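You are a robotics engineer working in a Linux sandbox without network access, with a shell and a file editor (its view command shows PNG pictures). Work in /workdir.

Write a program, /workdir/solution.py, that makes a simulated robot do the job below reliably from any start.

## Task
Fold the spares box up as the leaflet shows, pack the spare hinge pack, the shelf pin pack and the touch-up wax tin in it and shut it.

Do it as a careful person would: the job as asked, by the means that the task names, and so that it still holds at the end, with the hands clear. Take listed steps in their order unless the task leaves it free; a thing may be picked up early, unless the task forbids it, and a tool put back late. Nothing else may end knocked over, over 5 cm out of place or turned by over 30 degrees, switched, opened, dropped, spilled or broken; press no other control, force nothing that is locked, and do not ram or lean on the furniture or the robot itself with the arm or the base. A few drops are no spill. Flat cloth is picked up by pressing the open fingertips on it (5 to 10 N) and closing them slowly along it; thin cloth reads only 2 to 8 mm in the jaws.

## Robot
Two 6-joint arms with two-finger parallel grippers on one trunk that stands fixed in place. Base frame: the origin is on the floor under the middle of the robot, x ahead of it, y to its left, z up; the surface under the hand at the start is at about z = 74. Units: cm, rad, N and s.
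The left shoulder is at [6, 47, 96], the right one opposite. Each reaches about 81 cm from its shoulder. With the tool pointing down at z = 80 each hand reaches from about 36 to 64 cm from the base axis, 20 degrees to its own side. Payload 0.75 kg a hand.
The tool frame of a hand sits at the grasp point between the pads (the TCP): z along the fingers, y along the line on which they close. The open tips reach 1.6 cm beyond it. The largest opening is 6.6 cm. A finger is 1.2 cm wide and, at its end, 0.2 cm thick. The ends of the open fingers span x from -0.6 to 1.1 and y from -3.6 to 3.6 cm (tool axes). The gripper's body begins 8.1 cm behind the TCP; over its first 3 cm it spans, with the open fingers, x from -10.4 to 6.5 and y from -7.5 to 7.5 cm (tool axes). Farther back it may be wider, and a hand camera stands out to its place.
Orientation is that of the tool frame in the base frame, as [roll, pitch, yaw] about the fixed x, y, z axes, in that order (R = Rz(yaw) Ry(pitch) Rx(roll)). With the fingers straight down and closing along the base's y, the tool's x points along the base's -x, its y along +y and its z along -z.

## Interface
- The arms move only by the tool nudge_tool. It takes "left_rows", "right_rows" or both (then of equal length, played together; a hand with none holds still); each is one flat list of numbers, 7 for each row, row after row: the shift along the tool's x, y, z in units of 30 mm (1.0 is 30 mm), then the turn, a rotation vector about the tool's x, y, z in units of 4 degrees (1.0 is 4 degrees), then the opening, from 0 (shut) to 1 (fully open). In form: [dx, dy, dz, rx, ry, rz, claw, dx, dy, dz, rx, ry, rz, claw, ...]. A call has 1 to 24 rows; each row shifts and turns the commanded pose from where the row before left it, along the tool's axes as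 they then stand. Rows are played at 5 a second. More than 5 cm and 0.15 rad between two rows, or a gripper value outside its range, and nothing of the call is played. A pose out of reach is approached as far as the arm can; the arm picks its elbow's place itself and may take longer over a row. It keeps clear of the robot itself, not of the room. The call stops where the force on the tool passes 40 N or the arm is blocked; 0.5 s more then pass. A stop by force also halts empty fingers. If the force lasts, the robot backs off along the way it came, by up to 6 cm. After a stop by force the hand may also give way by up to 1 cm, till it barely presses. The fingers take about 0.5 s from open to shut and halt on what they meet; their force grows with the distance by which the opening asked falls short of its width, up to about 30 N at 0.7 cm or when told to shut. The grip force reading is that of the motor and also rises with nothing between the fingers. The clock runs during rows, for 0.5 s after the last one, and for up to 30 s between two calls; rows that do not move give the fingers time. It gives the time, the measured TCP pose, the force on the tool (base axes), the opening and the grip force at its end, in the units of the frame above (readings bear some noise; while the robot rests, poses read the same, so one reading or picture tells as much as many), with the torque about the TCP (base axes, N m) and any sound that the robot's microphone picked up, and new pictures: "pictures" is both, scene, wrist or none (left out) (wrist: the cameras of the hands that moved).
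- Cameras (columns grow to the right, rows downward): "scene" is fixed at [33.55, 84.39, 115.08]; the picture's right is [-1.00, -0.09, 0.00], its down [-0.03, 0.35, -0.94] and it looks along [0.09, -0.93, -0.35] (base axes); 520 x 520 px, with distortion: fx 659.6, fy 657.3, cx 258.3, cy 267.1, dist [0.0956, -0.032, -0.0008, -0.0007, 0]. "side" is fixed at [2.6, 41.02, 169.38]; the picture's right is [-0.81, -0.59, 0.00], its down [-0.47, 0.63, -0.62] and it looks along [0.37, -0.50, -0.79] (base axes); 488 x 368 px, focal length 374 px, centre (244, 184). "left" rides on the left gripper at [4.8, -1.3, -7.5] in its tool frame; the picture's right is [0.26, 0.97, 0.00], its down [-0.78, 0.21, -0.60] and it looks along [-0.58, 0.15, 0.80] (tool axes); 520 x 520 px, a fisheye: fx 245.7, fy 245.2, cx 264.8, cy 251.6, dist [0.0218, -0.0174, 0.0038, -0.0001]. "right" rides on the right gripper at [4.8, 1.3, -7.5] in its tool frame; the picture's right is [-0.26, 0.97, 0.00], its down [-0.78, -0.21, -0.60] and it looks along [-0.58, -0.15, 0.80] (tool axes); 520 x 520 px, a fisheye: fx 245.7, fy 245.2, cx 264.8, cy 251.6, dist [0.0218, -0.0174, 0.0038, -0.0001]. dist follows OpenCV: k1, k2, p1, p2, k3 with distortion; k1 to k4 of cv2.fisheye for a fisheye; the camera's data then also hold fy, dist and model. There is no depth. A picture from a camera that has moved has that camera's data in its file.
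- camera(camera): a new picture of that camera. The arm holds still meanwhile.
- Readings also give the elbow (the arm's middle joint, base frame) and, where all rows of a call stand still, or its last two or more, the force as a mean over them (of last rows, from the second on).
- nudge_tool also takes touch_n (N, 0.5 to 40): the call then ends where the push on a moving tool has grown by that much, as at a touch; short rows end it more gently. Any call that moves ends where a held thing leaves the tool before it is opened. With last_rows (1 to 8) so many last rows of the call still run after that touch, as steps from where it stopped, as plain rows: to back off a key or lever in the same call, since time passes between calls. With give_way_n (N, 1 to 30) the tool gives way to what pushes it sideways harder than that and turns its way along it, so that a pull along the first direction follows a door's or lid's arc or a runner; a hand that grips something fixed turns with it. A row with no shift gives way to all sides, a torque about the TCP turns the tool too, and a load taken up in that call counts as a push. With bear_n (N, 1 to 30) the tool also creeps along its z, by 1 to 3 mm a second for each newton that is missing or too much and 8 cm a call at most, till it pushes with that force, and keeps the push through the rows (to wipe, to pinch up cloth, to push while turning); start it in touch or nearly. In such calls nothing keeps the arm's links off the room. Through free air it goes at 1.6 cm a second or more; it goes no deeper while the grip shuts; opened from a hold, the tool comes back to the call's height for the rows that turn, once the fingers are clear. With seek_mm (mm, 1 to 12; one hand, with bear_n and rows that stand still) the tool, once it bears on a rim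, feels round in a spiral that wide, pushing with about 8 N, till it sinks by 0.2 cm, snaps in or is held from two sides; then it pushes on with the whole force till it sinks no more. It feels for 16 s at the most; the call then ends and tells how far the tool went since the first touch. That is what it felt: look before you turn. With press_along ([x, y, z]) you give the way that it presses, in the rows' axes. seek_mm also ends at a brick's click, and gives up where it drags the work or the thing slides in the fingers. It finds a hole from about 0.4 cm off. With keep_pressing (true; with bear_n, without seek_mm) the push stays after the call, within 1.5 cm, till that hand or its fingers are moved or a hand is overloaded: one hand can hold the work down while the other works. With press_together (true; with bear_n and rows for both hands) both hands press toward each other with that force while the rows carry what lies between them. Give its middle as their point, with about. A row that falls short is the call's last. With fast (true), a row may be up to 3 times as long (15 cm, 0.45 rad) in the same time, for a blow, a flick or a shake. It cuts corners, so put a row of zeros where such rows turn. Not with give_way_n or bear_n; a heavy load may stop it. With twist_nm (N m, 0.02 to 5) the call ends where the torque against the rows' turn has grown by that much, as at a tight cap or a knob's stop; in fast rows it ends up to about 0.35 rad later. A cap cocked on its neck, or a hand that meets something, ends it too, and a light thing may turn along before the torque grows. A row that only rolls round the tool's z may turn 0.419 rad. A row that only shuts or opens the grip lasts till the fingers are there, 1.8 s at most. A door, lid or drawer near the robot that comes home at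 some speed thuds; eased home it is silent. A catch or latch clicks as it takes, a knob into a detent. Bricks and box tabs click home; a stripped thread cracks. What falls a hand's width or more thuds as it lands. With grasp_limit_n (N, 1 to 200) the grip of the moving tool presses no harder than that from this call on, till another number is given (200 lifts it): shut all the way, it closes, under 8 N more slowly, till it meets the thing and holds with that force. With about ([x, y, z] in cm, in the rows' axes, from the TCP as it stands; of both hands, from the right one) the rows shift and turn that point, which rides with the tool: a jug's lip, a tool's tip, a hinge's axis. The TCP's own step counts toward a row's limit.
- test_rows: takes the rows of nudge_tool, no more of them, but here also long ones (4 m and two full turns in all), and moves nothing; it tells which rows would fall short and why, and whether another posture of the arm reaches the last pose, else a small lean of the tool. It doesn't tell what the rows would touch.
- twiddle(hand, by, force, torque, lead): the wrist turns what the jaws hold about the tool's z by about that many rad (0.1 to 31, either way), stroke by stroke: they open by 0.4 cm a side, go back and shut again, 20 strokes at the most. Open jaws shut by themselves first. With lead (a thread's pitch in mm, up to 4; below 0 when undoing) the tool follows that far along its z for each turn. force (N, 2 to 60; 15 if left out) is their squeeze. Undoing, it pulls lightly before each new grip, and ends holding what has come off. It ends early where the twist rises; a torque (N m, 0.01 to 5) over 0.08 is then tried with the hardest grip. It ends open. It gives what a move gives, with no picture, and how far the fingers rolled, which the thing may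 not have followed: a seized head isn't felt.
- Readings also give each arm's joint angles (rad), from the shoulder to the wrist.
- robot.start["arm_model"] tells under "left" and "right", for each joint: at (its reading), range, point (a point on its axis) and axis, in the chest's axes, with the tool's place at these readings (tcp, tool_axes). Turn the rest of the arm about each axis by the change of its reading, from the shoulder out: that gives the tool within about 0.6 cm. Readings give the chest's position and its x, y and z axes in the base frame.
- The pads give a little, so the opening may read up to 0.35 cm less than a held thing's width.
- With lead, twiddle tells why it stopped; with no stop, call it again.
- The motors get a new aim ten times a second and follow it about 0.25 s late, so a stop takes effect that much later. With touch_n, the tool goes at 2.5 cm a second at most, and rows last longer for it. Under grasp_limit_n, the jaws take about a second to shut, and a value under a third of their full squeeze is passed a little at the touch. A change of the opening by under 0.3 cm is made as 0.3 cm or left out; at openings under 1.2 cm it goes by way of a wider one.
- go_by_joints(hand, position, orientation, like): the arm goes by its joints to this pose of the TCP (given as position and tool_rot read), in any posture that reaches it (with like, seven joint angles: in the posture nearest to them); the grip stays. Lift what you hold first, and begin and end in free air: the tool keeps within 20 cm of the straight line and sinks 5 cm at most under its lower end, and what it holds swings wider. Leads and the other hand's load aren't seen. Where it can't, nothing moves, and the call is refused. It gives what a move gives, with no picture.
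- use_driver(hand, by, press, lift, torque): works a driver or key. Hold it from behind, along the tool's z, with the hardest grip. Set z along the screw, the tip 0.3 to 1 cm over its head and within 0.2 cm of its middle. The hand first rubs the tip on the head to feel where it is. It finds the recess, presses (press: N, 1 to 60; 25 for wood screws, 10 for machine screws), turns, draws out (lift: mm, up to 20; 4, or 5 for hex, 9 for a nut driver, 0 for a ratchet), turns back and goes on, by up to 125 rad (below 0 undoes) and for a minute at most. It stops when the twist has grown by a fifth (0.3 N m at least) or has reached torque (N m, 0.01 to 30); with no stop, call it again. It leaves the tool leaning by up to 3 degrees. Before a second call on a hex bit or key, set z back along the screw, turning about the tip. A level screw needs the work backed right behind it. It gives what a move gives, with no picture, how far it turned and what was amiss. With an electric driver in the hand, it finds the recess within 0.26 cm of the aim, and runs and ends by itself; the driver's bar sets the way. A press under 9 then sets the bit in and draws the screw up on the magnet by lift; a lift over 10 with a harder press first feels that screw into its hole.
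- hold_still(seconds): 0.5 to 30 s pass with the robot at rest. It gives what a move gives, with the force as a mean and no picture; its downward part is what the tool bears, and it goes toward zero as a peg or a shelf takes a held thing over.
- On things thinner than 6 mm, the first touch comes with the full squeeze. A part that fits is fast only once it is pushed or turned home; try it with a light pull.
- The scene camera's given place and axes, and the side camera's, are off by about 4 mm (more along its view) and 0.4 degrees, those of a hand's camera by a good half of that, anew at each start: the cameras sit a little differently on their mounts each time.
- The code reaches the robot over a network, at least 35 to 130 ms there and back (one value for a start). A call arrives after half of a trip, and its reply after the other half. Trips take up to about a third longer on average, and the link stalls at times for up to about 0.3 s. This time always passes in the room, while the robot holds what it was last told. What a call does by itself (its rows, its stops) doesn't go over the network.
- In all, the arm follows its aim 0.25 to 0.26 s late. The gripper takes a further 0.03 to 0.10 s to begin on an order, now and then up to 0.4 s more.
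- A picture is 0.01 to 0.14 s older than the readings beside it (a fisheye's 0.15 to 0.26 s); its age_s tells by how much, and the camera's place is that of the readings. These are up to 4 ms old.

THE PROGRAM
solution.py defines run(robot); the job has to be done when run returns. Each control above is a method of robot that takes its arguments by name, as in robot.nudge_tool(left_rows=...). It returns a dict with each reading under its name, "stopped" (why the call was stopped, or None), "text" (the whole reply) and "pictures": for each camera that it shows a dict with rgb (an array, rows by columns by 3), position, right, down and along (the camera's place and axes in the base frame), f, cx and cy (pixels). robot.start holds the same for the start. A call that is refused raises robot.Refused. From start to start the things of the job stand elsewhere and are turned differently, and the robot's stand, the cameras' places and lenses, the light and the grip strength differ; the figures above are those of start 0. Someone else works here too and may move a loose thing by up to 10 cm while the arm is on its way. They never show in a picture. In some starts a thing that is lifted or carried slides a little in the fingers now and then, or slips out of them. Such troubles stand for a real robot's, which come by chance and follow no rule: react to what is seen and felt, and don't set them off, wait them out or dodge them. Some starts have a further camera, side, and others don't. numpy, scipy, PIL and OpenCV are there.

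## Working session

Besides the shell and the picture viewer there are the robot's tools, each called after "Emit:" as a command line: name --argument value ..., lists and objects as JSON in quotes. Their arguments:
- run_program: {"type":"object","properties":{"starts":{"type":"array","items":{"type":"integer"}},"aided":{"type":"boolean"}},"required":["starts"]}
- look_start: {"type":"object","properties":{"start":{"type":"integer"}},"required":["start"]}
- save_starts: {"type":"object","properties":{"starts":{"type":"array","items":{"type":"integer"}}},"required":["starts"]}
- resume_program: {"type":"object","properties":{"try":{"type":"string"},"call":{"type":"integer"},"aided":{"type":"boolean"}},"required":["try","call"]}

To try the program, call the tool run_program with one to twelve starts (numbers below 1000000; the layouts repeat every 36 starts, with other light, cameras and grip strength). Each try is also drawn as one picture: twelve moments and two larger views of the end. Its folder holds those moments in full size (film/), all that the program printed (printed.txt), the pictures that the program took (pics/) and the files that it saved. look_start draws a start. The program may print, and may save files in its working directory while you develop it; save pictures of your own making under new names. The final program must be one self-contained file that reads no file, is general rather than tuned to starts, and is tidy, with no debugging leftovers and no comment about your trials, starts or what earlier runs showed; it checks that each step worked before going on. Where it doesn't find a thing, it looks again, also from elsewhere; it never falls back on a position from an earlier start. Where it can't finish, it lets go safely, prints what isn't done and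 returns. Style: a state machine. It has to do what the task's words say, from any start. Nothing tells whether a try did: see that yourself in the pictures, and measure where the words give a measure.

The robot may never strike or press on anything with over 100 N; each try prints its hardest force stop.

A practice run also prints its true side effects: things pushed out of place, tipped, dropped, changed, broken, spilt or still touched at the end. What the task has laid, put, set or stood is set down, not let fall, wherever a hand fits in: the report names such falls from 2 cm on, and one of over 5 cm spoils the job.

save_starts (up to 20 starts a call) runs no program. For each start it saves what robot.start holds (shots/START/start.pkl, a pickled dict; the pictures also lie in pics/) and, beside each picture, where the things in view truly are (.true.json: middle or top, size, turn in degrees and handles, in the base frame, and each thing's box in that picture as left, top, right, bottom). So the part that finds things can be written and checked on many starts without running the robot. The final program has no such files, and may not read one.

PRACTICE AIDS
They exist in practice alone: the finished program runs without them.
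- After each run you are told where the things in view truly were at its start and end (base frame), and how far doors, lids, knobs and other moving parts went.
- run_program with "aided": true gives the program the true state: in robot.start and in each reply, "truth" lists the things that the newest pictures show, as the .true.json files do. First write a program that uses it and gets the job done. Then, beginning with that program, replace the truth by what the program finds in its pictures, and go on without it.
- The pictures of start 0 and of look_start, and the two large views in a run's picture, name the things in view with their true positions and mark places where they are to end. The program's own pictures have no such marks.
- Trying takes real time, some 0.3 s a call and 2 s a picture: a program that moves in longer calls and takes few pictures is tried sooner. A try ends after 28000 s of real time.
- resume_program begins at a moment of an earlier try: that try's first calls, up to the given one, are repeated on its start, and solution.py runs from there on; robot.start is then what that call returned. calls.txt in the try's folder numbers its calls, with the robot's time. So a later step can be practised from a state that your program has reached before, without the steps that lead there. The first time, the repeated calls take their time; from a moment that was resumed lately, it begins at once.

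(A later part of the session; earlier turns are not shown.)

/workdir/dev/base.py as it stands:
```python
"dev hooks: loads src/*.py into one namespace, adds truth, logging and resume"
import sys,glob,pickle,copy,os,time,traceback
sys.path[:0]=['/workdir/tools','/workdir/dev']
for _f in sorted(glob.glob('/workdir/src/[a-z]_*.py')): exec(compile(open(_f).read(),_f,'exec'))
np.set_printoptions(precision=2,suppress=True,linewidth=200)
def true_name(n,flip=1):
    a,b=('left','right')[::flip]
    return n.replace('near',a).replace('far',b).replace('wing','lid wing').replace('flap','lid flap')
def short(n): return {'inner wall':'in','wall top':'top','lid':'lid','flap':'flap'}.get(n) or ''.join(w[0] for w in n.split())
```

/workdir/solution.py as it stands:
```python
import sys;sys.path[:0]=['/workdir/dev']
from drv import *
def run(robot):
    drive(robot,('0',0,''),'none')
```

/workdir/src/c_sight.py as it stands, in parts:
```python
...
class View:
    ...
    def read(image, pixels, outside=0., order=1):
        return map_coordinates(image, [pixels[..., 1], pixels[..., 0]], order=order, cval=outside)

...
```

```bash
cd /workdir && cat src/f_bench.py
```

```text
# ---------------------------------------------------------------------------------- the bench

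EYE = np.array([4.8, 0, -9.1])      # about where a hand's camera is, in tool axes from the tips
REACH = 59.                         # from shoulder to wrist, with the elbow still well bent
HOME = np.array([38., -4, 0])       # where the box is within easy reach of both hands
WALL, COVER = ("front wall", "wall top", "inner wall"), ("back wall", "lid", "flap")
NOTHING = np.zeros((0, 3))
WALL_GRIPS = {"front wall": (0, -8.33, ((-1, 0), (1, 0))),
              "near side": (-9.65, 0, ((0, 1), (0, -1))), "far side": (9.65, 0, ((0, 1), (0, -1)))}


class Act:
    """A move with the hand that is to make it."""

    def __init__(self, move, hand, *details):
        self.move, self.hand, self.details = move, hand, details

    def creases(self):
        """The creases that the move works."""
        if self.move in (lift_front_wall, break_wall_top, roll_wall_over):
            return WALL[::2]
        if self.move in (raise_back_wall, crease_lid, bring_lid_over):
            return COVER
        return [detail for detail in self.details if isinstance(detail, str)]

    def poses(self, box):
        ghost = Ghost()
        self.move(box, ghost, *self.details)
        return ghost.poses


Plan = namedtuple("Plan", "cost carrier in_the_way")


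def peering(eye, target, camera):
    """The open hand with its camera at `eye`, pointing at the target."""
    R = axes(np.subtract(target, eye), camera)
    return Pose(eye - R @ EYE, R, OPEN)


class Bench:
    """What is on the table, and how to get about, look at things and find room to work."""

    def __init__(self, robot):
        self.rig = Rig(robot)
        self.tracker = Tracker(self.rig.hands)
        self.items = items()
        self.solids, self.edge, self.bare = [PLATFORM], None, None
        self.views = {}         # each hand's newest picture
        self.holders = set()    # the hands that are holding the box
        self.packed = set()

    @property
    def box(self):
        return self.tracker.box

    @property
    def loose(self):
        return [item for item in self.items if item.centre is not None and item not in self.packed]

    def hand(self, end):
        """The hand on the side of the front wall (-1) or of the lid (1)."""
        return self.rig.hands[0 if end * self.tracker.flip > 0 else 1]

    def other(self, hand):
        return self.rig.hands[hand is self.rig.hands[0]]

    # ------------------------------------------------------------------ getting about

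    def relief(self, without=None):
        """A function that gives the height of the highest thing near each of some points."""
        points = np.vstack([self.box.cloud()] + [item.points() for item in self.items
                                                 if item.centre is not None and item is not without])
        heights = np.full((200, 200), TABLE, np.float32)

        def cells(at):
            return tuple(np.clip(np.rint(at[:, :2] + (50, 100)), 0, 199).astype(int).T)

        np.maximum.at(heights, cells(points), points[:, 2])
        heights = cv2.dilate(heights, cv2.getStructuringElement(cv2.MORPH_ELLIPSE, (7, 7)))
        return lambda at: heights[cells(at)]

    def clearance(self, hand, points):
        """By how much these points of a hand keep off the furniture and the other hand."""
        other = self.other(hand)
        elbow, wrist = other.forward(other.angles + other.offset)[2][2:4]
        body = np.vstack([hand_points([other.pose]), np.linspace(elbow, wrist, 10)])
        return min(cKDTree(body).query(points)[0].min() - 3,
                   *(solid.gap(points)[0] - .8 for solid in self.solids))

    def route(self, hand, goal, item=None, cargo=NOTHING):
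        """A path through free air to above the goal, as low as the things on the table allow."""
        start, relief = hand.aim, self.relief(item)
        ways = [[start, goal]]
        for x, z in ((34, 0), (28, 0), (34, 90), (28, 98)):
            stops = [pose._replace(p=np.array([x, pose.p[1], max(z, start.p[2], goal.p[2])]))
                     for pose in (start, goal)]
            ways += [[start, stops[0], stops[1], goal],
                     [start, stops[0], stops[0]._replace(R=goal.R), goal],
                     [start, stops[1]._replace(R=start.R), stops[1], goal]]
        best = min(-.7, self.clearance(hand, hand_points([start])) - .5), None
        for stops in ways:
            try:
                path = [start] + [pose for a, b in zip(stops, stops[1:]) for pose in hand.sweep(a, b)]
            except Fault:
                continue
            clouds = [np.vstack([hand_points([pose]), pose.p + cargo @ pose.R.T]) for pose in path]
            heights = maximum_filter1d([pose.p[2] + (relief(cloud) + 1.2 - cloud[:, 2]).max()
                                        for pose, cloud in zip(path, clouds)], 3)
            rises = [max(0, height - pose.p[2]) * Z for height, pose in zip(heights, path)]
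            path = [pose._replace(p=pose.p + rise) for pose, rise in zip(path, rises)]
            if all(hand.inverse(pose) is not None for pose in path):
                clear = self.clearance(hand, np.vstack([c + r for c, r in zip(clouds, rises)][1:]))
                best = max(best, (clear, path), key=lambda way: way[0])
                if clear > 0:
                    break
        if best[1] is None:
            raise Fault(f"no free way for the {hand.name} hand to {np.round(goal.p)}")
        return best[1]

    def travel(self, hand, goal):
        if strides(hand.aim, goal, .3, 1) > 1 or hand.aim.w != goal.w:
            hand.play(self.route(hand, goal) + [goal], rest=0)

    def park(self, hand):
        if hand not in self.holders:
            side = np.sign(hand.shoulder[1])
            self.travel(hand, Pose(np.array([30, 40 * side, 96]), axes(-Z, -X), OPEN))

    def free(self, hand):
        """Lets go of the card and draws the hand back into free air."""
        hand.relax()
        points = hand_points([hand.pose])
        with suppress(Fault):
            if (points[:, 2] - self.relief()(points)).min() < 2 or hand.width > .1 and hand.squeeze > 3:
                hand.grip(min(OPEN, hand.width + 2 * (hand.width > .1)), rest=3)
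                hand.shift(7 * unit(Z - hand.aim.R[:, 2]), step=1.)
        with suppress(Fault):
            hand.anchor()

    # ------------------------------------------------------------------ looking

    def picture(self, hand):
        aim = hand.aim
        hand.play([aim], rest=2)
        if strides(hand.pose, aim, .8, 3) > 1:
            hand.anchor()
            hand.go(aim, rest=3)
        picture = self.rig.robot.camera(camera=hand.name)["pictures"][hand.name]
        self.views[hand] = View(hand, picture, hand in self.views and self.views[hand].tones)
        return self.views[hand]

    def vantages(self, hand, target, distance, tilts):
        """Poses in free air from which the hand's camera sees the target, each with its joints' way there."""
        box, relief, now = self.box, self.relief(), hand.angles + hand.offset
        for tilt in tilts:
            for bearing in range(0, 360, 60) if tilt else [0]:
                eye = target + distance * box.way(sin(tilt) * sin(bearing), sin(tilt) * cos(bearing), cos(tilt))
                for camera in ((-1, 0), (0, 1), (0, -1), (1, 0)):
                    pose = peering(eye, target, box.way(*camera))
                    q, points = hand.inverse(pose), hand_points([pose])
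                    if (q is not None and q[4] > .4 and abs(q[5]) < 2.6 and self.clearance(hand, points) > 1
                            and (points[:, 2] - relief(points)).min() > 1.5):
                        yield pose, np.abs(q - now).sum()

    def tour(self, hand, ranked, count):
        """Takes pictures from the first few of these poses that differ well from each other."""
        been = []
        for pose in ranked:
            if len(been) < count and all(strides(pose, old, 8, 50) > 1 for old in been):
                try:
                    path = self.route(hand, pose)
                except Fault:
                    continue
                been.append(pose)
                hand.play(path + [pose], rest=0)
                yield self.picture(hand)

    def knows(self, names):
        return all(self.tracker.doubt(name) < SURE for name in names)

    def look(self, hand, *names, here=True):
        """Finds the box's place and the angles of these creases; from elsewhere if need be."""
        if here and self.tracker.see(self.picture(hand)) and self.knows(names):
            return
        box = self.box
        rim = box.rim()[0][np.isin(SHAPE.panel, [0, *map(NAMES.index, names)])]
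        target = (2 * rim[-len(rim) // 3:].mean(0) + box.origin) / 3 if names else box.at(0, 0, 3)
        for hand in [hand] + [self.other(hand)] * (not self.holders):
            self.park(self.other(hand))
            for distance in (23, 33):
                options = [(self.tracker.worth(self.views[hand].imagined(pose), names) - .5 * way, pose)
                           for pose, way in self.vantages(hand, target, distance, (0, 20, 40))]
                options.sort(key=lambda option: -option[0])
                for view in self.tour(hand, [pose for _, pose in options], 2):
                    if self.tracker.see(view, 13) and self.knows(names):
                        return
        raise Fault("can't make out the " + (" and the ".join(names) or "box"))

    def perform(self, act):
        """Goes to where a move begins, makes sure of the box's place from there, and makes it."""
        self.park(self.other(act.hand))
        self.travel(act.hand, act.poses(self.box)[0])
        if not self.tracker.see(self.picture(act.hand)):
            self.look(act.hand, here=False)
        if self.slack([act], self.box)[0] < -1.4 or not self.feasible([act], self.box, .02):
            raise Fault("the box has been moved")
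        self.travel(act.hand, act.poses(self.box)[0])
        box = self.box
        self.tracker.loosen(.25 if self.holders else .5, {})
        try:
            act.move(box, act.hand, *act.details)
        except Fault:
            self.tracker.loosen(1, dict.fromkeys(act.creases(), 20))
            raise

    @contextmanager
    def holding(self, act):
        """One hand holds the box down meanwhile."""
        self.perform(act)
        self.holders.add(act.hand)
        yield
        lifted = act.hand.aim._replace(p=act.hand.aim.p + 9 * Z)
        if self.clearance(act.hand, hand_points([act.hand.aim, lifted])) < 1:
            self.park(self.other(act.hand))
        let_go(act.hand)
        self.holders.remove(act.hand)

    # ------------------------------------------------------------------ finding room

    def traces(self, acts, box, stops=()):
        """The points that the box and the hands pass, and those of them that need the table."""
        hands = [hand_points(poses[::max(1, len(poses) // 14)] + poses[-1:])
                 for poses in (act.poses(box) for act in acts)]
        hands = np.vstack(hands + [NOTHING])
        feet = [place.at(u, v) for place in (box, *stops) for u in (-7, 7) for v in (-8, 14)]
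        return (np.vstack([hands, *(place.cloud()[::2] for place in (box, *stops))]),
                np.vstack([hands[hands[:, 2] < TABLE + .7], feet]))

    def slack(self, acts, box, shifts=np.zeros((1, 3)), stops=()):
        """For each shift of the box, how many cm of room and reach these acts have to spare."""
        points, low = self.traces(acts, box, stops)
        spare = [solid.gap(points, shifts) - 1.1 for solid in self.solids] + [self.edge.gap(low, shifts) - 1]
        for act in acts:
            hand = act.hand
            wrists = np.array([pose.p - hand.hand * pose.R[:, 2] for pose in act.poses(box)]) - hand.shoulder
            spare.append(REACH - np.linalg.norm(wrists + shifts[:, None], axis=2).max(1))
        return np.min(spare, 0)

    def feasible(self, acts, box, margin=.08):
        """Whether the joints' ranges allow these acts, with a margin (rad)."""
        angles = (act.hand.inverse(pose, margin) for act in acts for pose in act.poses(box))
        return all(q is not None and q[4] > .12 + margin for q in angles)

    def in_the_way(self, acts, box, stops=()):
        points = self.traces(acts, box, stops)[0]
        return {item for item in self.loose if item.solid().gap(points)[0] < 1.2}

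    def carriers(self, place):
        """The acts that might take the box to a place."""
        box = self.box
        walls = [name for name in WALL_GRIPS if 75 < box[name] < 105]
        if "front wall" in walls:
            walls = ["front wall"]
        for lean in (0, 20):
            for end in (-1, 1):
                for u, v, cameras in map(WALL_GRIPS.get, walls):
                    for camera in cameras:
                        yield Act(slide, self.hand(end), place, u, v, camera, lean)
        if not walls:
            for v, lean in ((6, 12), (6, 28), (0, 20), (12, 20), (-6, 20), (18, 20)):
                for end in (-1, 1):
                    yield Act(drag, self.hand(end), place, end, v, lean)

    def plan(self, acts):
        """The cheapest way to get room for these acts: where to take the box and what to put aside."""
        box = self.box
        best = Plan(np.inf, None, set())
        spare = self.slack(acts, box)[0]
        if spare > -.8 and self.feasible(acts, box):
            blocking = self.in_the_way(acts, box)
            best = Plan(8 * len(blocking) + 40 * max(0, -spare), None, blocking)
            if best.cost == 0:
                return best
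        turnable = any(75 < box[name] < 105 for name in WALL_GRIPS)
        shifts = np.array([(x, y, 0) for x in np.arange(27, 52, .75) for y in np.arange(-28, 22, 2.)])
        options = []
        for yaw in np.arange(-36, 37, 4.) if turnable else box.place[2:]:
            turned = box.moved([0, 0, yaw])
            places, spare = shifts + (0, 0, yaw), self.slack(acts, turned, shifts)
            points = self.traces(acts, turned)[0]
            costs = (2 + 4 * np.maximum(0, 1.5 - spare) + 40 * np.maximum(0, -spare)
                     + sum(8 * (item.solid().gap(points, shifts) < 2) for item in self.loose)
                     + .1 * np.linalg.norm((places - box.place) * (1, 1, .3), axis=1)
                     + .15 * np.linalg.norm((places - HOME * (1, box.flip, 1)) * (1, 1, .5), axis=1))
            options += [(cost, place) for cost, place, fits in zip(costs, places, spare > -.8) if fits]
        for cost, place in sorted(options, key=lambda option: option[0])[:120:2]:
            if cost < best.cost and self.feasible(acts, box.moved(place)):
                stops = waypoints(box, place)[::-3]
                carrier = next((act for act in self.carriers(place)
                                if self.slack([act], box, stops=stops)[0] > min(0, self.slack([], box)[0]) - .4
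                                and self.feasible([act], box)), None)
                if carrier:
                    there = self.in_the_way(acts, box.moved(place))
                    underway = self.in_the_way([carrier], box, stops)
                    best = min(best, Plan(cost + 8 * len(underway - there), carrier, there | underway),
                               key=lambda plan: plan.cost)
        return best

    def arrange(self, *acts):
        """Puts the box where these acts can be done, and anything that is in the way aside."""
        if not acts:
            return
        for _ in range(6):
            plan = self.plan(acts)
            if plan.cost == np.inf:
                raise Fault("no room to work")
            for item in plan.in_the_way:
                self.put_aside(item)
            if not plan.carrier:
                return
            self.perform(plan.carrier)
            self.tracker.mean[PLACE] = plan.carrier.details[0]
            self.tracker.forget(PLACE, [2, 2, 6])
            self.look(plan.carrier.hand)
        raise Fault("the box won't go where there is room")

    # ------------------------------------------------------------------ the loose things

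    def sweep_table(self, hand):
        """Pictures of the table from high up: the middle, the back, the front and the hand's own end."""
        side = np.sign(hand.shoulder[1])
        self.park(self.other(hand))
        for eye, target in (((33, 8, 114), (39, 0)), ((35, 12, 114), (58, 0)), ((33, 14, 112), (24, 4)),
                            ((34, 38, 114), (37, 42)), ((38, 38, 114), (62, 38))):
            self.travel(hand, peering(np.array(eye) * (1, side, 1), (target[0], target[1] * side, TABLE), -X))
            yield self.picture(hand)

    def sight(self, item, view):
        """Whether the picture shows the item well enough to grasp it."""
        self.tracker.place_camera(view)
        item.error = np.inf
        item.spot(view)
        return item.error < .15

    def locate(self, item):
        """Finds an item: where it was last seen, else all over the table."""
        for _ in range(3):
            if item.centre is not None:
                hand = self.nearest(item)
                self.park(self.other(hand))
                for distance in (24, 34):
                    options = sorted(self.vantages(hand, item.centre, distance, (0, 20, 38)),
                                     key=lambda option: option[1] + 5 * option[0].R[2, 2])
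                    before = item.centre
                    if any(self.sight(item, view) for view in self.tour(hand, [pose for pose, _ in options], 2)):
                        return
                if item.error < np.inf and np.linalg.norm(item.centre - before) > 3:
                    continue
            item.error = np.inf
            for hand in self.rig.hands:
                for view in self.sweep_table(hand):
                    item.spot(view)
        raise Fault("can't find the " + item.name)

    def nearest(self, item):
        return min(self.rig.hands, key=lambda hand: np.linalg.norm(hand.shoulder - item.centre))

    def grasps(self, item, hand):
        """The poses in which the hand can take the item across its width, the most upright first."""
        others = [other.solid() for other in self.loose if other is not item]
        card = cKDTree(self.box.cloud())
        out = unit((item.centre - hand.shoulder) * (1, 1, 0))
        for lean in range(0, 41, 8):
            found = []
            for yaw in item.yaw + np.arange(0, 360, 30 if item.round else 180):
                along, across, _ = spin(Z, yaw).T
                fingers = (along * np.sign(along @ out) * sin(lean) + across * (across @ out) * sin(lean / 4)
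                           - Z * cos(lean))
                height = max(.6, item.lying[2] - 2.2) + .6 * sin(lean)
                pose = Pose(item.centre + height * Z, axes(fingers, along), OPEN)
                points, q = hand_points([pose]), hand.inverse(pose)
                if (q is not None and abs(q[5]) < 2.8 and self.clearance(hand, points) > 0
                        and np.linalg.norm(pose.p - hand.hand * pose.R[:, 2] - hand.shoulder) < REACH + .5):
                    room = min(card.query(points)[0].min() - .5, *(s.gap(points)[0] for s in others), 1)
                    found.append((abs(q[5]) - 4 * room, pose))
            if found:
                return [pose for _, pose in sorted(found, key=lambda option: option[0])]
        raise Fault("can't reach the " + item.name)

    def pick(self, item, hand):
        """Takes hold of an item, after a last look from right above it."""
        self.park(self.other(hand))
        for _ in range(4):
            aimed, before = self.grasps(item, hand)[0], item.centre
            above = aimed._replace(p=aimed.p - 9 * aimed.R[:, 2])
            self.travel(hand, above)
            if not self.sight(item, self.picture(hand)):
                self.locate(item)
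                self.park(self.other(hand))
            if np.linalg.norm(item.centre - before) < 1.5:
                break
        else:
            raise Fault(f"the {item.name} won't keep still")
        self.travel(hand, above)
        grasp = min(self.grasps(item, hand), key=lambda pose: strides(pose, aimed, 1, 1))
        hand.go(grasp._replace(p=grasp.p - (item.lying[2] + 1) * grasp.R[:, 2]))
        hand.settle(grasp.R[:, :2].T, .2)
        hand.go(grasp, step=.8)
        hand.grip(0, rest=4, grasp_limit_n=20)
        hand.relax()
        if not -.8 < hand.width - item.lying[1] < .5:
            raise Fault("missed the " + item.name)

    def carry(self, item, hand, goal):
        """Carries the held item low over the table and sets it down with the hand at `goal`."""
        start, width = hand.aim, hand.width
        cargo = (item.points() - start.p) @ start.R
        path = self.route(hand, goal, item, cargo)
        try:
            hand.play(path + glide(path[-1], [goal._replace(p=goal.p + Z)], 1.2), rest=1, carrying=True)
            hand.settle((X, Y), .2)
            hand.go(goal, step=.3, carrying=True)
        finally:
            shift = goal.R @ start.R.T
            item.centre = (hand.pose.p + shift @ (item.centre - start.p)) * (1, 1, 0) + TABLE * Z
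            item.yaw += np.degrees(turn_of(shift)[2])
        if hand.width < width - 1:
            raise Fault("lost the " + item.name)
        hand.grip(min(OPEN, width + 1), rest=3)
        hand.relax()
        hand.shift(-8 * goal.R[:, 2], step=1.2, rest=0)

    @contextmanager
    def in_hand(self, item, hand):
        """Picks an item up, and puts it back if it can't be set down as planned."""
        self.pick(item, hand)
        origin = hand.aim
        try:
            yield
        except Fault:
            if hand.squeeze > 3 and hand.width > item.lying[1] - 1:
                self.carry(item, hand, origin)
            raise

    def put_aside(self, item):
        """Sets an item down on bare table, out of the way of the box and within easy reach."""
        self.locate(item)
        hand = self.nearest(item)
        with self.in_hand(item, hand):
            self.carry(item, hand, self.free_spot(item, hand))

    def free_spot(self, item, hand):
        start = hand.aim
        taken = cKDTree(np.vstack([self.box.cloud(), *(o.points() for o in self.loose if o is not item)]))
        ring = np.array([(7 * cos(a), 7 * sin(a), 0) for a in range(0, 360, 30)])
        spots = [np.array([x, y * np.sign(hand.shoulder[1]), TABLE])
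                 for x in range(30, 56, 3) for y in range(24, 60, 3)]
        spots = [spot for spot in spots if (self.bare.query(spot + ring)[0] < 1).mean() > .85
                 and taken.query(spot)[0] > 9.5 and all(solid.gap(spot + ring + 6 * Z)[0] > 3 for solid in self.solids)]
        spots.sort(key=lambda spot: .15 * np.linalg.norm(spot - item.centre) - min(abs(spot[1]), 50))
        along = unit(start.R[:, 0] * (1, 1, 0))
        level = axes(start.R[:, 2] - np.cross(Z, along) * (np.cross(Z, along) @ start.R[:, 2]), along)
        for spot in spots:
            goal = Pose(spot + (start.p - item.centre), level, 0)
            if hand.inverse(goal) is not None and self.clearance(hand, hand_points([goal])) > 0:
                return goal
        raise Fault("nowhere to put the " + item.name)
```

```bash
cd /workdir && cat src/g_job.py; cat go.sh build.sh; cat dev/drv.py
```

```text
# ---------------------------------------------------------------------------------- the job

SIDES = ["far side", "near side"]
EARS = ["far front ear", "near front ear", "far back ear", "near back ear"]
WINGS = ["far wing", "near wing"]


def reach_berth(box, hand, u, v, camera):
    """Where the hand sets an item down in the box."""
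    hand.go(box.hand(u, v, 9, camera, 0, 6), box.hand(u, v, .9, camera, 0, 6))


class Job(Bench):
    """The state machine. Each state checks its own work and gives the next state."""

    def __init__(self, robot):
        super().__init__(robot)
        self.state, self.failed, self.faults = self.survey, None, Counter()

    @property
    def order(self):
        return [self.survey, self.sides, self.crease_inner_wall, self.ears, self.front_wall, self.back_wall,
                self.lid_flaps, self.pack, self.lift_lid, self.shut, self.tuck, self.check]

    # ------------------------------------------------------------------ taking stock

    def find_blank(self, view):
        """Looks for the flat blank anywhere before the robot, either way round."""
        trials = []
        for flip in (1, -1):
            trial = copy.copy(self.tracker)
            trial.flip, trial.mean, trial.spread = flip, self.tracker.mean.copy(), self.tracker.spread.copy()
            trial.mean[PLACE] = 40, -5 * flip, 0
            trial.forget(PLACE, [9, 9, 30])
            trial.forget(JITTER, [.06] * 3 + [.002] * 3)
            trial.mean = trial.search(view, 26, 48)
            trials.append((trial.fit(view, trial.mean.copy(), (25, 20, 14, 9, 6, 4)), flip))
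        fit, flip = max(trials, key=lambda trial: trial[0].quality)
        if fit.quality > .65:
            self.tracker.flip = flip
            self.tracker.adopt_fit(view, fit)
        return fit.quality > .65

    def map_room(self, views):
        """Finds the table, the leaflet and the items in the pictures from high up."""
        for view in views:
            self.tracker.place_camera(view)
        box = self.box
        self.edge = find_table_edge(views, box)
        grid = np.array([(x, y, TABLE) for x in range(15, 70) for y in range(-70, 71)])
        self.bare = cKDTree(grid[table_evidence(views, box, grid) < 0])
        self.solids = [PLATFORM, find_leaflet([views[1], views[6]], box)]
        if self.solids[1] is None:
            raise Fault("can't find the leaflet")
        for item in self.items:
            item.error = np.inf
            for view in views:
                item.spot(view)

    def calibrate(self, end):
        """Learns a hand's errors from pictures of the blank in several postures, and from a touch."""
        hand, box = self.hand(end), self.box
        self.park(self.other(hand))
        options = [pose for v in (6 + 14 * end, 6 + 2 * end)
                   for pose, _ in self.vantages(hand, box.at(0, v), 19, (0, 40))]
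        joints, chosen = np.array([hand.solve(pose) for pose in options]), [0]
        while len(chosen) < 5:
            chosen.append(np.linalg.norm(joints[:, None] - joints[chosen], axis=2).min(1).argmax())
        for view in self.tour(hand, [options[k] for k in sorted(chosen, key=lambda k: joints[k, 5])], 5):
            self.tracker.see(view, 13)
        spot = min((self.box.hand(0, v, 6, (0, end)) for v in (-12, -6, 0, 6, 11, 17, 22, 27)),
                   key=lambda pose: abs(np.linalg.norm(pose.p - hand.shoulder) - 51))
        self.travel(hand, spot)
        hand.go(raised(spot, 1.4), rest=0)
        hand.go(raised(spot, -.5), step=.3, rest=2)
        self.tracker.touch(hand, TABLE + CARD)
        hand.go(spot, rest=0)

    def survey(self):
        views, found = [], False
        for hand in self.rig.hands:
            hand.anchor()
        for hand in self.rig.hands:
            for view in self.sweep_table(hand):
                views.append(view)
                if found:
                    self.tracker.see(view, 13)
                else:
                    found = self.find_blank(view)
        if not found:
            raise Fault("can't find the blank")
        self.map_room(views)
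        for end in (1, -1):
            self.calibrate(end)
        self.map_room(views)
        for item in self.items:
            if item.centre is None:
                self.locate(item)
        return self.sides

    # ------------------------------------------------------------------ folding

    def prising(self, name, dip=2.4):
        end = 1 if PANELS[name].parent == "lid" else -1
        camera = (0, end) if name in SIDES + WINGS else (-1, 0)
        return Act(prise, self.hand(end), name, camera, 4 * (name in SIDES), dip)

    def prise_up(self, name, enough, *then):
        """Prises a panel up till it stays this high, then makes room for the acts that follow."""
        if self.box[name] <= enough:
            self.arrange(self.prising(name), *then)
        dips = itertools.cycle((3.1, 2.4, 3.6, 1.9))
        act = self.prising(name)
        for _ in range(9):
            before = self.box[name]
            if before > enough:
                self.arrange(*then)
                return
            self.perform(act)
            self.tracker.expect(name, before + 16, 10)
            if PANELS[name].parent == "lid":
                self.tracker.loosen(0, {"back wall": 4, "lid": 2})
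            self.look(act.hand, name)
            if self.box[name] < before + 5:
                act = self.prising(name, next(dips))
        raise Fault(f"the {name} won't come off the table")

    def fold_to(self, name, least, aim, top, act_for, jostled=()):
        """Overfolds a panel, further each time, till it comes to rest at `least` degrees or more."""
        for _ in range(4):
            act = act_for(top)
            self.perform(act)
            self.tracker.expect(name, aim - 4, 13)
            for other, angle, doubt in jostled:
                self.tracker.expect(other, angle, doubt)
            self.look(act.hand, name)
            if self.box[name] >= least:
                return
            top = min(top + min((aim - self.box[name]) / 2, 10), 168)
        raise Fault(f"the {name} won't stay up")

    def side_acts(self, name, top=152):
        return Act(press, self.hand(1), 1, 4, 25), Act(fold_over, self.hand(-1), name, (0, 1), -4, 12, top, 20)

    def sides(self):
        while todo := [name for name in SIDES if self.box[name] < 82]:
            name = min(todo, key=lambda side: self.plan([self.prising(side), *self.side_acts(side)]).cost)
            hold, push = self.side_acts(name)
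            self.prise_up(name, 23, hold, push)
            ears = [(ear, -30, 12) for ear in EARS if PANELS[ear].parent == name]
            with self.holding(hold):
                self.fold_to(name, 82, 92, 150, lambda top: self.side_acts(name, top)[1], ears)
        return self.crease_inner_wall

    def crease_inner_wall(self):
        """Gives the inner wall its first crease while there is still room for the hand."""
        self.prise_up("inner wall", 17)
        return self.ears

    def ears(self):
        for name in EARS:
            u, end = np.sign(PANELS[name].crease[:2]).astype(int)
            side, hand = PANELS[name].parent, self.hand(end)
            if self.tracker.doubt(name) > 4:
                self.look(hand, name, here=False)
            if self.box[name] < 70:
                def sweep(top):
                    return Act(sweep_ear, hand, name, 21 if u > 0 else 12, top)

                hold = Act(clamp, self.other(hand), -end, u, *((6, 25) if end < 0 else (-1.5, 15)))
                self.arrange(hold, sweep(150))
                with self.holding(hold):
                    self.tracker.expect(side, 90, 2)
                    self.tracker.loosen(0, {ear: 6 for ear in EARS if PANELS[ear].parent == side})
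                    self.look(hand, name, here=False)
                    self.fold_to(name, 70, 85, 150, sweep)
                self.tracker.loosen(.3, {side: 3})
        return self.front_wall

    def front_wall(self):
        hand = self.hand(-1)
        hold = Act(press, self.hand(1), 1, 3.5, 35)
        lift, crack, roll = (Act(move, hand) for move in (lift_front_wall, break_wall_top, roll_wall_over))

        def work(act, angles, doubts):
            self.perform(act)
            for expectation in zip(WALL, angles, doubts):
                self.tracker.expect(*expectation)

        def cracked():
            return self.box["wall top"] + self.box["inner wall"] > 60

        self.arrange(hold, lift, crack, roll)
        with self.holding(hold):
            if self.box["front wall"] < 15:
                work(lift, (37, 4, min(self.box["inner wall"], 38)), (8, 1, 6))
                self.look(hand, "front wall")
            if self.box["front wall"] < 60:
                if not cracked():
                    work(crack, (22, 56, 25), (6, 1, 12))
                    self.look(hand, "front wall", "inner wall")
                if not cracked():
                    raise Fault("the wall's top crease hasn't given")
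                self.rig.clicks = 0
                work(roll, (90, 80, 100), (4, 2, 2))
            for ear in EARS[:2]:
                self.tracker.expect(ear, 90, 1)
            for height, lean in ((3, 14), (2, 16), (3.5, 18), (1.2, 12), (2, -8)):
                if self.rig.clicks >= 2:
                    break
                self.perform(Act(lock_wall, hand, height, lean))
        self.look(hand, "front wall")
        if self.rig.clicks < 1 or abs(self.box["front wall"] - 90) > 8:
            raise Fault("the tabs haven't gone into their slots")
        return self.back_wall

    def back_wall(self):
        """Stands the back wall up, with the flap for a handle."""
        hand = self.hand(1)
        hold, up = Act(press, self.hand(-1), -1, -2, 25), Act(raise_back_wall, hand)
        self.prise_up("flap", 10, hold, up)
        with self.holding(hold):
            self.perform(up)
            for expectation in (("back wall", 1, 3), ("lid", 2, 3), ("flap", 30, 10)):
                self.tracker.expect(*expectation)
            self.look(hand, "lid", "flap")
        return self.lid_flaps

    def lid_flaps(self):
        hand, hold = self.hand(1), Act(press, self.hand(-1), -1, 16.2, 30)
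        for name, camera, lean, dwell, least, aim, first in (
                *((wing, (0, -1), 12, 15, 90, 96, 149) for wing in WINGS), ("flap", (-1, 0), 0, 0, 58, 68, 128)):
            def push(top):
                return Act(fold_over, hand, name, camera, 0, lean, top, dwell)

            if self.box[name] < least:
                self.prise_up(name, 23, hold, push(first))
                with self.holding(hold):
                    self.tracker.expect("back wall", 0, 1)
                    self.tracker.expect("lid", 0, 1)
                    self.fold_to(name, least, aim, first, push)
                self.tracker.loosen(.2, {"back wall": 2, "lid": 2})
        return self.pack

    # ------------------------------------------------------------------ packing and shutting

    def pack(self):
        for item in self.items:
            if item in self.packed:
                continue
            self.locate(item)
            hand = self.nearest(item)
            if self.grasps(item, hand)[0].R[2, 2] > -.999:
                self.put_aside(item)
                self.locate(item)
            end = -1 if hand is self.hand(-1) else 1
            berth = Act(reach_berth, hand, *item.berth, (0, end))
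            self.arrange(berth)
            self.look(hand, here=False)
            with self.in_hand(item, hand):
                goal = berth.poses(self.box)[-1]
                self.carry(item, hand, goal._replace(p=hand.aim.p[2] * Z + goal.p * (1, 1, 0) + CARD * Z, w=0))
            if not self.sight(item, self.picture(hand)):
                self.locate(item)
            if (np.abs(self.box.local(item.points())) > (9.4, 8.3, 5.2)).any():
                raise Fault(f"the {item.name} isn't in the box")
            self.packed.add(item)
        return self.lift_lid

    def lift_lid(self):
        """Gives the lid its crease, which also leaves its end off the table."""
        hand = self.hand(1)
        hold, lift = Act(press, self.hand(-1), -1, 11.6, 28), Act(crease_lid, hand)
        for _ in range(3):
            if lid_section(self.box)[2] > 7.5 and self.box["lid"] > 7:
                return self.shut
            self.arrange(hold, lift)
            with self.holding(hold):
                self.tracker.expect("back wall", 0, 1)
                self.perform(lift)
            self.tracker.expect("back wall", 3, 3)
            self.tracker.expect("lid", 18, 8)
            self.look(hand, "lid", here=False)
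        raise Fault("the lid won't come off the table")

    def shut(self):
        """Brings the lid most of the way over, with the box held down by its front wall."""
        front, back = self.hand(-1), self.hand(1)
        braces = [Act(press, front, -1, -8.75, 42, 12, 0, 5.5)] * (lid_gap(self.box) > 55)
        over = Act(bring_lid_over, back, 45)
        self.arrange(*braces, over, Act(tuck_reach, front))
        for brace in braces:
            self.perform(brace)
            self.holders.add(front)
        self.perform(over)
        self.holders = {back}
        if braces:
            back.wait(15)
            front.bear(0 * Z)
            front.go(*(self.box.hand(0, v, z, (0, 1), 42) for v, z in ((-9.5, 7), (-15, 9))), step=1.)
        for name in EARS[2:]:
            self.tracker.expect(name, 90, 1)
        return self.tuck

    def lower_lid(self, box, asked, gap):
        """Eases the lid to this gap with the hand astride its fold. Gives the gap that was asked for it."""
        front, back, wanted = self.hand(-1), self.hand(1), gap
        for _ in range(3):
            back.play([astride_fold(box, g) for g in span(asked, wanted, 3)], rest=3)
            asked = wanted
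            self.tracker.expect("back wall", 90, 2)
            self.tracker.expect("lid", 87 - gap, 6)
            self.tracker.loosen(.4, {"flap": 2})
            self.look(front, "lid", "flap", here=False)
            if abs(lid_gap(self.box) - gap) < 2.5:
                break
            wanted = min(wanted + gap - lid_gap(self.box), gap + 10)
        return asked

    def tuck(self):
        """With the lid nearly down, pushes the flap inside the front wall and presses the lid home."""
        front, back = self.hand(-1), self.hand(1)
        held, asked = self.box, 45
        for attempt in range(3):
            asked = self.lower_lid(held, asked, 28)
            box, gap, flap = self.box, lid_gap(self.box), self.box["flap"]
            short = gap - asked
            self.travel(front, raised(box.hand(0, -17, 0, (0, 1), 45), 11))
            front.go(on_flap(box, gap, flap - 22, 3.1), step=1.)
            front.load = box.way(0, 6 + 2 * attempt)
            front.play([on_flap(box, np.interp(angle, (flap, 108), (gap, gap - 2)), angle, 3.1)
                        for angle in span(flap - 22, 108, 7)], rest=2)
            gaps = span(gap, 10, 1.6)
            self.rig.play({back: [astride_fold(held, g - short) for g in gaps],
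                           front: [on_flap(box, min(g, gap - 2), 108, np.interp(g, (10, 17), (1.6, 3.1)))
                                   for g in gaps]}, rest=2)
            asked = 10 - short
            front.relax()
            front.shift(box.way(0, -7, 2.5), step=.8)
            if self.flap_is_in():
                break
        else:
            raise Fault("the flap won't go in")
        back.play([astride_fold(held, g - short) for g in span(10, 2, 2)])
        self.tracker.expect("lid", 92 - self.box["back wall"], 3)
        self.travel(front, Act(press_home, front).poses(self.box)[0])
        press_home(self.box, front)
        back.shift(box.way(0, .8, 1), step=.5, rest=0)
        back.shift(9 * Z, step=1., rest=0)
        self.holders.clear()
        return self.check

    def flap_is_in(self):
        """Looks whether the flap's edge has been left on or before the front wall."""
        for expectation in (("back wall", 88, 2), ("lid", 81, 5), ("flap", 88, 15)):
            self.tracker.expect(*expectation)
        self.tracker.loosen(.7, {})
        self.look(self.hand(-1), "lid", here=False)
        _, v, z = self.box.local(self.box.folded(np.array([[0, 34.65, CARD / 2]])))[0]
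        if v < -8.8 or z > 5.2:
            return False
        self.tracker.expect("flap", 88, 3)
        return True

    def check(self):
        """Makes sure that the lid stays level with the hands off it."""
        front = self.hand(-1)
        for attempt in range(3):
            self.tracker.expect("back wall", 88, 2)
            self.tracker.expect("lid", 90, 10)
            self.tracker.loosen(.7, {})
            front.wait(10)
            self.look(front, "lid", here=False)
            if not 2 < lid_gap(self.box) < 12 or attempt == 2:
                break
            self.perform(Act(press_home, front, .4 * (attempt + 1)))
        if lid_gap(self.box) > 5:
            raise Fault("the lid hasn't stayed shut")
        for hand in self.rig.hands:
            self.park(hand)

    # ------------------------------------------------------------------ running

    def recover(self):
        """Frees the hands and finds the box again, then takes the work up where it failed."""
        self.holders.clear()
        for hand in sorted(self.rig.hands, key=lambda hand: hand.load[2], reverse=True):
            self.free(hand)
        if self.faults[self.failed] > 4 or self.faults.total() > 16:
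            return self.give_up
        if self.failed in (self.tuck, self.check):
            self.tracker.expect("back wall", 55, 12)
            self.tracker.expect("lid", 35, 10)
        if self.failed != self.survey:
            self.tracker.loosen(1, {})
            self.look(self.hand(1), here=False)
            for name in CREASES:
                if self.tracker.doubt(name) > 8:
                    with suppress(Fault):
                        self.look(self.hand(1 if PANELS[name].crease[1] > 0 else -1), name, here=False)
        return self.lift_lid if self.failed in (self.shut, self.tuck, self.check) else self.failed

    def give_up(self):
        names = [state.__name__.replace("_", " ") for state in self.order[self.order.index(self.failed):]]
        print("Not done:", ", ".join(names))
        for hand in self.rig.hands:
            with suppress(Fault):
                self.park(hand)

    def step(self):
        try:
            self.state = self.state()
        except Fault as fault:
            print(f"{self.state.__name__}: {fault}")
            if self.state != self.recover:
                self.failed = self.state
            self.faults[self.failed] += 1
            self.state = self.recover


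def run(robot):
    job = Job(robot)
    while job.state:
        job.step()
#!/bin/bash
# go.sh RUN CALL UNTIL [state to begin with]
cat > /workdir/solution.py <<F
import sys;sys.path[:0]=['/workdir/dev']
from drv import *
def run(robot):
    drive(robot,('$1',${2:-0},'$4'),'$3')
F
#!/bin/bash
cd /workdir; cat src/[a-g]_*.py > ${1:-solution.py}
"dev driver: runs the job with truth printed beside the estimates"
from base import *
import base
LOUD=False
def trace(*a):
    if LOUD: print(*a)
    with open('trace.txt','a') as f: print(*a,file=f)
class Spy:
    def __init__(s,robot): s.robot=robot;s.start=robot.start;s.Refused=robot.Refused;s.n=0;s.pics=0;s.T={};s.log=[];s.note(robot.start);s.time=robot.start['time_s']
    def note(s,r):
        s.fresh=set()
        for t in r.get('truth') or []: n=t['name'].replace('spares box ','');s.T[n]=t;s.fresh.add(n)
    def __getattr__(s,name):
        f=getattr(s.robot,name)
        def call(**kw):
            if s.log and 'arms' in s.log[-1] and hasattr(base,'JOB'):
                for h in base.JOB.rig.hands: s.log[-1]['arms'][h.name].update(aim=h.aim,command=h.command)
            r=f(**kw);s.n+=1;s.note(r);s.time=r.get('time_s',s.time)
            s.log.append(dict(kind=name,time=s.time,T=dict(s.T),r={k:v for k,v in r.items() if k not in('pictures','truth')}));return r
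        return call
class Dev(Job):
    quiet=False
    def say(s,*a):
        trace(f'#{s.rig.robot.n}',*a)
    def versus(s,names=None):
        spy=s.rig.robot;box=s.box;out=[]
        for n in CREASES:
            t=spy.T.get(true_name(n,box.flip));e=box[n]
            if t is None: 
                if n in (names or ()):out.append(f'{short(n)}={e:.0f}')
            elif n in (names or ()) or (names is None and abs(t['now'])>1.5) or (abs(e-t['now'])>8 and true_name(n,box.flip) in spy.fresh and s.tracker.doubt(n)<4):
                out.append(f"{short(n)}={e:.0f}/{t['now']:.0f}"+('' if true_name(n,box.flip) in spy.fresh else '?'))
        t=spy.T.get('spares box')
        return ' '.join(out)+' @%.1f,%.1f,%.0f'%tuple(box.place)+(' e%.1f,%.1f,%.0f'%(box.place[0]-t['centre'][0],box.place[1]-t['centre'][1],(box.place[2]-t['yaw']+90)%180-90) if t else '')
    def look(s,hand,*names,**k):
        n=s.npics
        try: Job.look(s,hand,*names,**k)
        finally: s.say('  look',hand.name[0],f'{s.npics-n}p q{s.tracker.quality:.2f}',s.versus(names))
    npics=0
    def picture(s,hand):
        s.npics+=1;v=Job.picture(s,hand);spy=s.rig.robot
        spy.log[-1]['pic']=dict(hand=hand.name,joints=hand.angles,width=hand.width,mean=s.tracker.mean.copy(),spread=s.tracker.spread.copy(),flip=s.tracker.flip,tones=v.tones);return v
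    def perform(s,act):
        s.say(act.move.__name__,act.hand.name[0],*[np.round(d,1) if not isinstance(d,str) else d for d in act.details[:1 if act.move in(prise,slide,drag) else 0]]);Job.perform(s,act)
    def step(s):
        state=s.state
        def spied():
            try: return state()
            except Fault as e:
                s.say('FAULT',str(e)[:150],[f'{x.name}:{x.lineno}' for x in traceback.extract_tb(e.__traceback__)[1:]]);raise
        class W:
            __name__=state.__name__
            def __call__(w): s.state=state;return spied()
        s.state=W();Job.step(s)
    def put_aside(s,item): s.say('aside',item.name);Job.put_aside(s,item)
    def sight(s,item,view):
        r=Job.sight(s,item,view);t=s.rig.robot.T.get(item.name)
        s.say('  sight',item.name.split()[-2],'%.2f'%item.error,*([item.centre[:2]-t['centre'][:2],round((item.yaw-t['yaw']+90)%180-90)] if t and item.centre is not None else []),'' if item.lying==item.size else item.lying);return r
    def snapshot(s):
        spy=s.rig.robot;d=dict(s.__dict__);d['state']=s.state.__name__;d['failed']=None;d['faults']=Counter();s.rig.robot=None;s.rig.reading={k:v for k,v in s.rig.reading.items() if k not in('pictures','truth')}
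        d['views']={h:copy.copy(v) for h,v in s.views.items()}
        for v in d['views'].values(): v.colour=v.card=v.whiteness=None
        pickle.dump(d,open(f'snap_{spy.n:04d}_{d["state"]}.pkl','wb'));s.rig.robot=spy
def drive(robot,FROM=None,until=None,cls=Dev):
    global LOUD
    spy=Spy(robot);LOUD=robot.start['time_s']>0
    if robot.start['time_s']>0:
        j=cls.__new__(cls);f=sorted(glob.glob(f'/workdir/runs/{FROM[0]}*/snap_{FROM[1]:04d}_*.pkl'))[0];j.__dict__.update(pickle.load(open(f,'rb')));j.rig.robot=spy;j.state=getattr(j,FROM[2] if len(FROM)>2 and FROM[2] else j.state);spy.n=FROM[1];j.failed=None;j.faults=Counter()
    else: j=cls(spy)
    base.JOB=j
    try:
        while j.state and j.state.__name__!=until:
            name=j.state.__name__;t=time.time();trace(f'== {name} #{spy.n} t={spy.time:.0f}',j.versus() if j.edge else '')
            if j.edge and name not in('recover','give_up'):j.snapshot()
            j.step()
        if j.state:j.snapshot()
        trace('END',j.versus(),spy.n,j.npics);print('END',spy.n,j.npics,'gap %.0f'%lid_gap(j.box))
    except Exception as e: print('EXC',repr(e)[:200],[f'{x.name}:{x.lineno}' for x in traceback.extract_tb(e.__traceback__)[1:]])
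    finally: pickle.dump(spy.log,open('log.pkl','wb'))
    return j
def resume(robot,run,call,cls=Dev):
    spy=Spy(robot);j=cls.__new__(cls);f=glob.glob(f'/workdir/runs/{run}*/snap_{call:04d}_*.pkl')[0];j.__dict__.update(pickle.load(open(f,'rb')));j.rig.robot=spy;j.state=getattr(j,j.state);spy.n=call;j.failed=None;j.faults=Counter()
    base.JOB=j;return j
def tru(name):
    j=base.JOB;t=j.rig.robot.T.get(true_name(name,j.box.flip));return t['now'] if t else np.nan
def force(hand):
    return np.array([e for e in base.JOB.rig.robot.log if hand.name+'_force' in e['r']][-1]['r'][hand.name+'_force'])
_take=Rig.take
def take(s,reply):
    _take(s,reply)
    if hasattr(s.robot,'log'): s.robot.log[-1]['arms']={h.name:dict(aim=h.aim,pose=h.pose,command=h.command,reported=h.reported,load=h.load,trim=h.trim,q=h.angles,offset=h.offset,stand=h.stand,heading=h.heading,meant=h.meant) for h in s.hands}
Rig.take=take
def short(n):
    return {'far wing':'fW','near wing':'nW','flap':'flap','lid':'lid','inner wall':'in','wall top':'top'}.get(n) or ''.join(w[0] for w in n.split())
```

```bash
cd /workdir && ./build.sh && python3 -c "import ast;ast.parse(open('solution.py').read())" && wc solution.py && cat runs/073_start31/trace.txt | sed -n '/== shut/,$p' | head -50
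```

```text
  2295  12827 106907 solution.py
== shut #802 t=1713 fw=89/90? top=76/82 in=100/97 lid=23/26 flap=62/61 ns=89/89 nW=91/91 nfe=90/90? nbe=87/86 fs=89/89 fW=92/92 ffe=90/90? fbe=85/85 @35.4,-6.1,8 e-0.6,0.5,0
#802 press r
#810 bring_lid_over l
== tuck #823 t=1774 fw=89/90 top=75/82 in=100/97 bw=2/84 lid=24/55 flap=62/61 ns=89/89? nW=92/90 nfe=90/90 nbe=90/89 fs=89/89? fW=92/92 ffe=90/90? fbe=90/89 @35.3,-6.1,9 e-0.7,0.5,2
#829   look r 1p q0.65 lid=54/53 flap=62/61 @35.8,-6.6,8 e-0.6,0.7,1
#833   look r 1p q0.66 lid=55/55 flap=59/61 @35.9,-6.8,8 e-0.6,0.6,1
#837   look r 1p q0.69 lid=59/59 flap=59/61 @36.0,-6.9,8 e-0.5,0.6,1
#846   look r 1p q0.80 lid=88/87 @36.2,-6.9,9 e-0.6,0.4,1
== check #857 t=1875 fw=89/90 top=75/89 in=100/90 bw=89/84 lid=3/67 flap=88/-6 ns=90/90? nW=91/90 nfe=90/90? nbe=90/89 fs=90/90? fW=92/92 ffe=90/90 fbe=90/89 @36.2,-6.9,9 e-0.3,0.3,1
#886   look r 8p q0.36 bw=88/54 lid=90/60 flap=88/2 @36.2,-6.9,9 e-0.4,0.3,1
#886 FAULT can't make out the lid ['check:375', 'look:37', 'look:200']
== recover #886 t=1966 fw=89/90? top=75/89 in=100/90? bw=88/54 lid=90/60 flap=88/2 ns=90/90 nW=91/90 nfe=90/90 nbe=90/87 fs=90/90 fW=92/91 ffe=90/90? fbe=90/87 @36.2,-6.9,9 e-0.4,0.3,1
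#896   look l 2p q0.65 bw=60/52 flap=88/19 @37.1,-7.2,-1 e-0.4,0.5,0
== lift_lid #896 t=1998 fw=89/90? top=75/89 in=100/90 bw=60/52 lid=43/53 flap=88/19 ns=90/90 nW=91/90 nfe=90/90? nbe=90/87 fs=90/90 fW=92/91 ffe=90/90? fbe=90/87 @37.1,-7.2,-1 e-0.4,0.5,0
== shut #896 t=1998 fw=89/90? top=75/89 in=100/90 bw=60/52 lid=43/53 flap=88/19 ns=90/90 nW=91/90 nfe=90/90? nbe=90/87 fs=90/90 fW=92/91 ffe=90/90? fbe=90/87 @37.1,-7.2,-1 e-0.4,0.5,0
#896 press r
#905 bring_lid_over l
#915   look l 2p q0.60 lid=46/55 flap=87/19 @37.1,-7.1,-1 e-0.4,0.6,0
== tuck #922 t=2086 fw=88/90 top=75/89 in=100/90 bw=60/71 lid=46/56 flap=87/19? ns=90/90? nW=92/86 nfe=90/90 nbe=90/112 fs=91/89? fW=93/88 ffe=90/90 fbe=90/116 @37.1,-7.1,-1 e-1.0,3.2,6
#942   look r 4p q-0.00 lid=59/58 flap=87/7 nW=92/75 @37.1,-7.1,-1 e-14.3,24.2,87
#942 FAULT can't make out the lid and the flap ['tuck:327', 'lower_lid:316', 'look:37', 'look:200']
== recover #942 t=2151 fw=88/90 top=75/89 in=100/90 bw=90/48? lid=59/58 flap=87/7 ns=90/89 nW=92/75 nfe=90/90 nbe=90/87 fs=91/89? fW=93/90? ffe=90/90 fbe=90/86? @37.1,-7.1,-1 e-14.3,24.2,87
#975   look l 7p q-0.00 flap=87/7 nW=92/75 @37.1,-7.1,-1 e-14.3,24.2,87
#975 FAULT can't make out the box ['recover:398', 'look:37', 'look:200']
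== recover #975 t=2289 fw=88/90 top=75/89 in=100/90 bw=55/48? lid=35/58 flap=87/7 ns=90/89 nW=92/75 nfe=90/90 nbe=90/87 fs=91/89? fW=93/90 ffe=90/90 fbe=90/86? @37.1,-7.1,-1 e-14.3,24.2,87
#1002   look l 7p q-0.00 flap=87/7 nW=92/75 @37.1,-7.1,-1 e-14.3,24.2,87
#1002 FAULT can't make out the box ['recover:398', 'look:37', 'look:200']
== recover #1002 t=2423 fw=88/90 top=75/89 in=100/90 bw=55/48? lid=35/58 flap=87/7 ns=90/89 nW=92/75 nfe=90/90 nbe=90/87 fs=91/89? fW=93/90 ffe=90/90 fbe=90/86? @37.1,-7.1,-1 e-14.3,24.2,87
#1028   look l 7p q-0.00 flap=87/7 nW=92/75 @37.1,-7.1,-1 e-14.3,24.2,87
#1028 FAULT can't make out the box ['recover:398', 'look:37', 'look:200']
== recover #1028 t=2556 fw=88/90 top=75/89 in=100/90 bw=55/48? lid=35/58 flap=87/7 ns=90/89 nW=92/75 nfe=90/90 nbe=90/87 fs=91/89 fW=93/90? ffe=90/90 fbe=90/86? @37.1,-7.1,-1 e-14.3,24.2,87
#1055   look l 7p q-0.00 flap=87/7 nW=92/75 @37.1,-7.1,-1 e-14.3,24.2,87
#1055 FAULT can't make out the box ['recover:398', 'look:37', 'look:200']
== recover #1055 t=2684 fw=88/90 top=75/89 in=100/90 bw=55/48? lid=35/58 flap=87/7 ns=90/89 nW=92/75 nfe=90/90 nbe=90/87 fs=91/89? fW=93/90 ffe=90/90 fbe=90/86? @37.1,-7.1,-1 e-14.3,24.2,87
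== give_up #1057 t=2693 fw=88/90 top=75/89 in=100/90 bw=55/48? lid=35/58 flap=87/7 ns=90/89 nW=92/75 nfe=90/90 nbe=90/87 fs=91/89? fW=93/90 ffe=90/90 fbe=90/86? @37.1,-7.1,-1 e-14.3,24.2,87
END fw=88/90 top=75/89 in=100/90 bw=55/48? lid=35/58 flap=87/7 ns=90/89 nW=92/75? nfe=90/90 nbe=90/87? fs=91/89 fW=93/90 ffe=90/90 fbe=90/86 @37.1,-7.1,-1 e-14.3,24.2,87 1058 171
```

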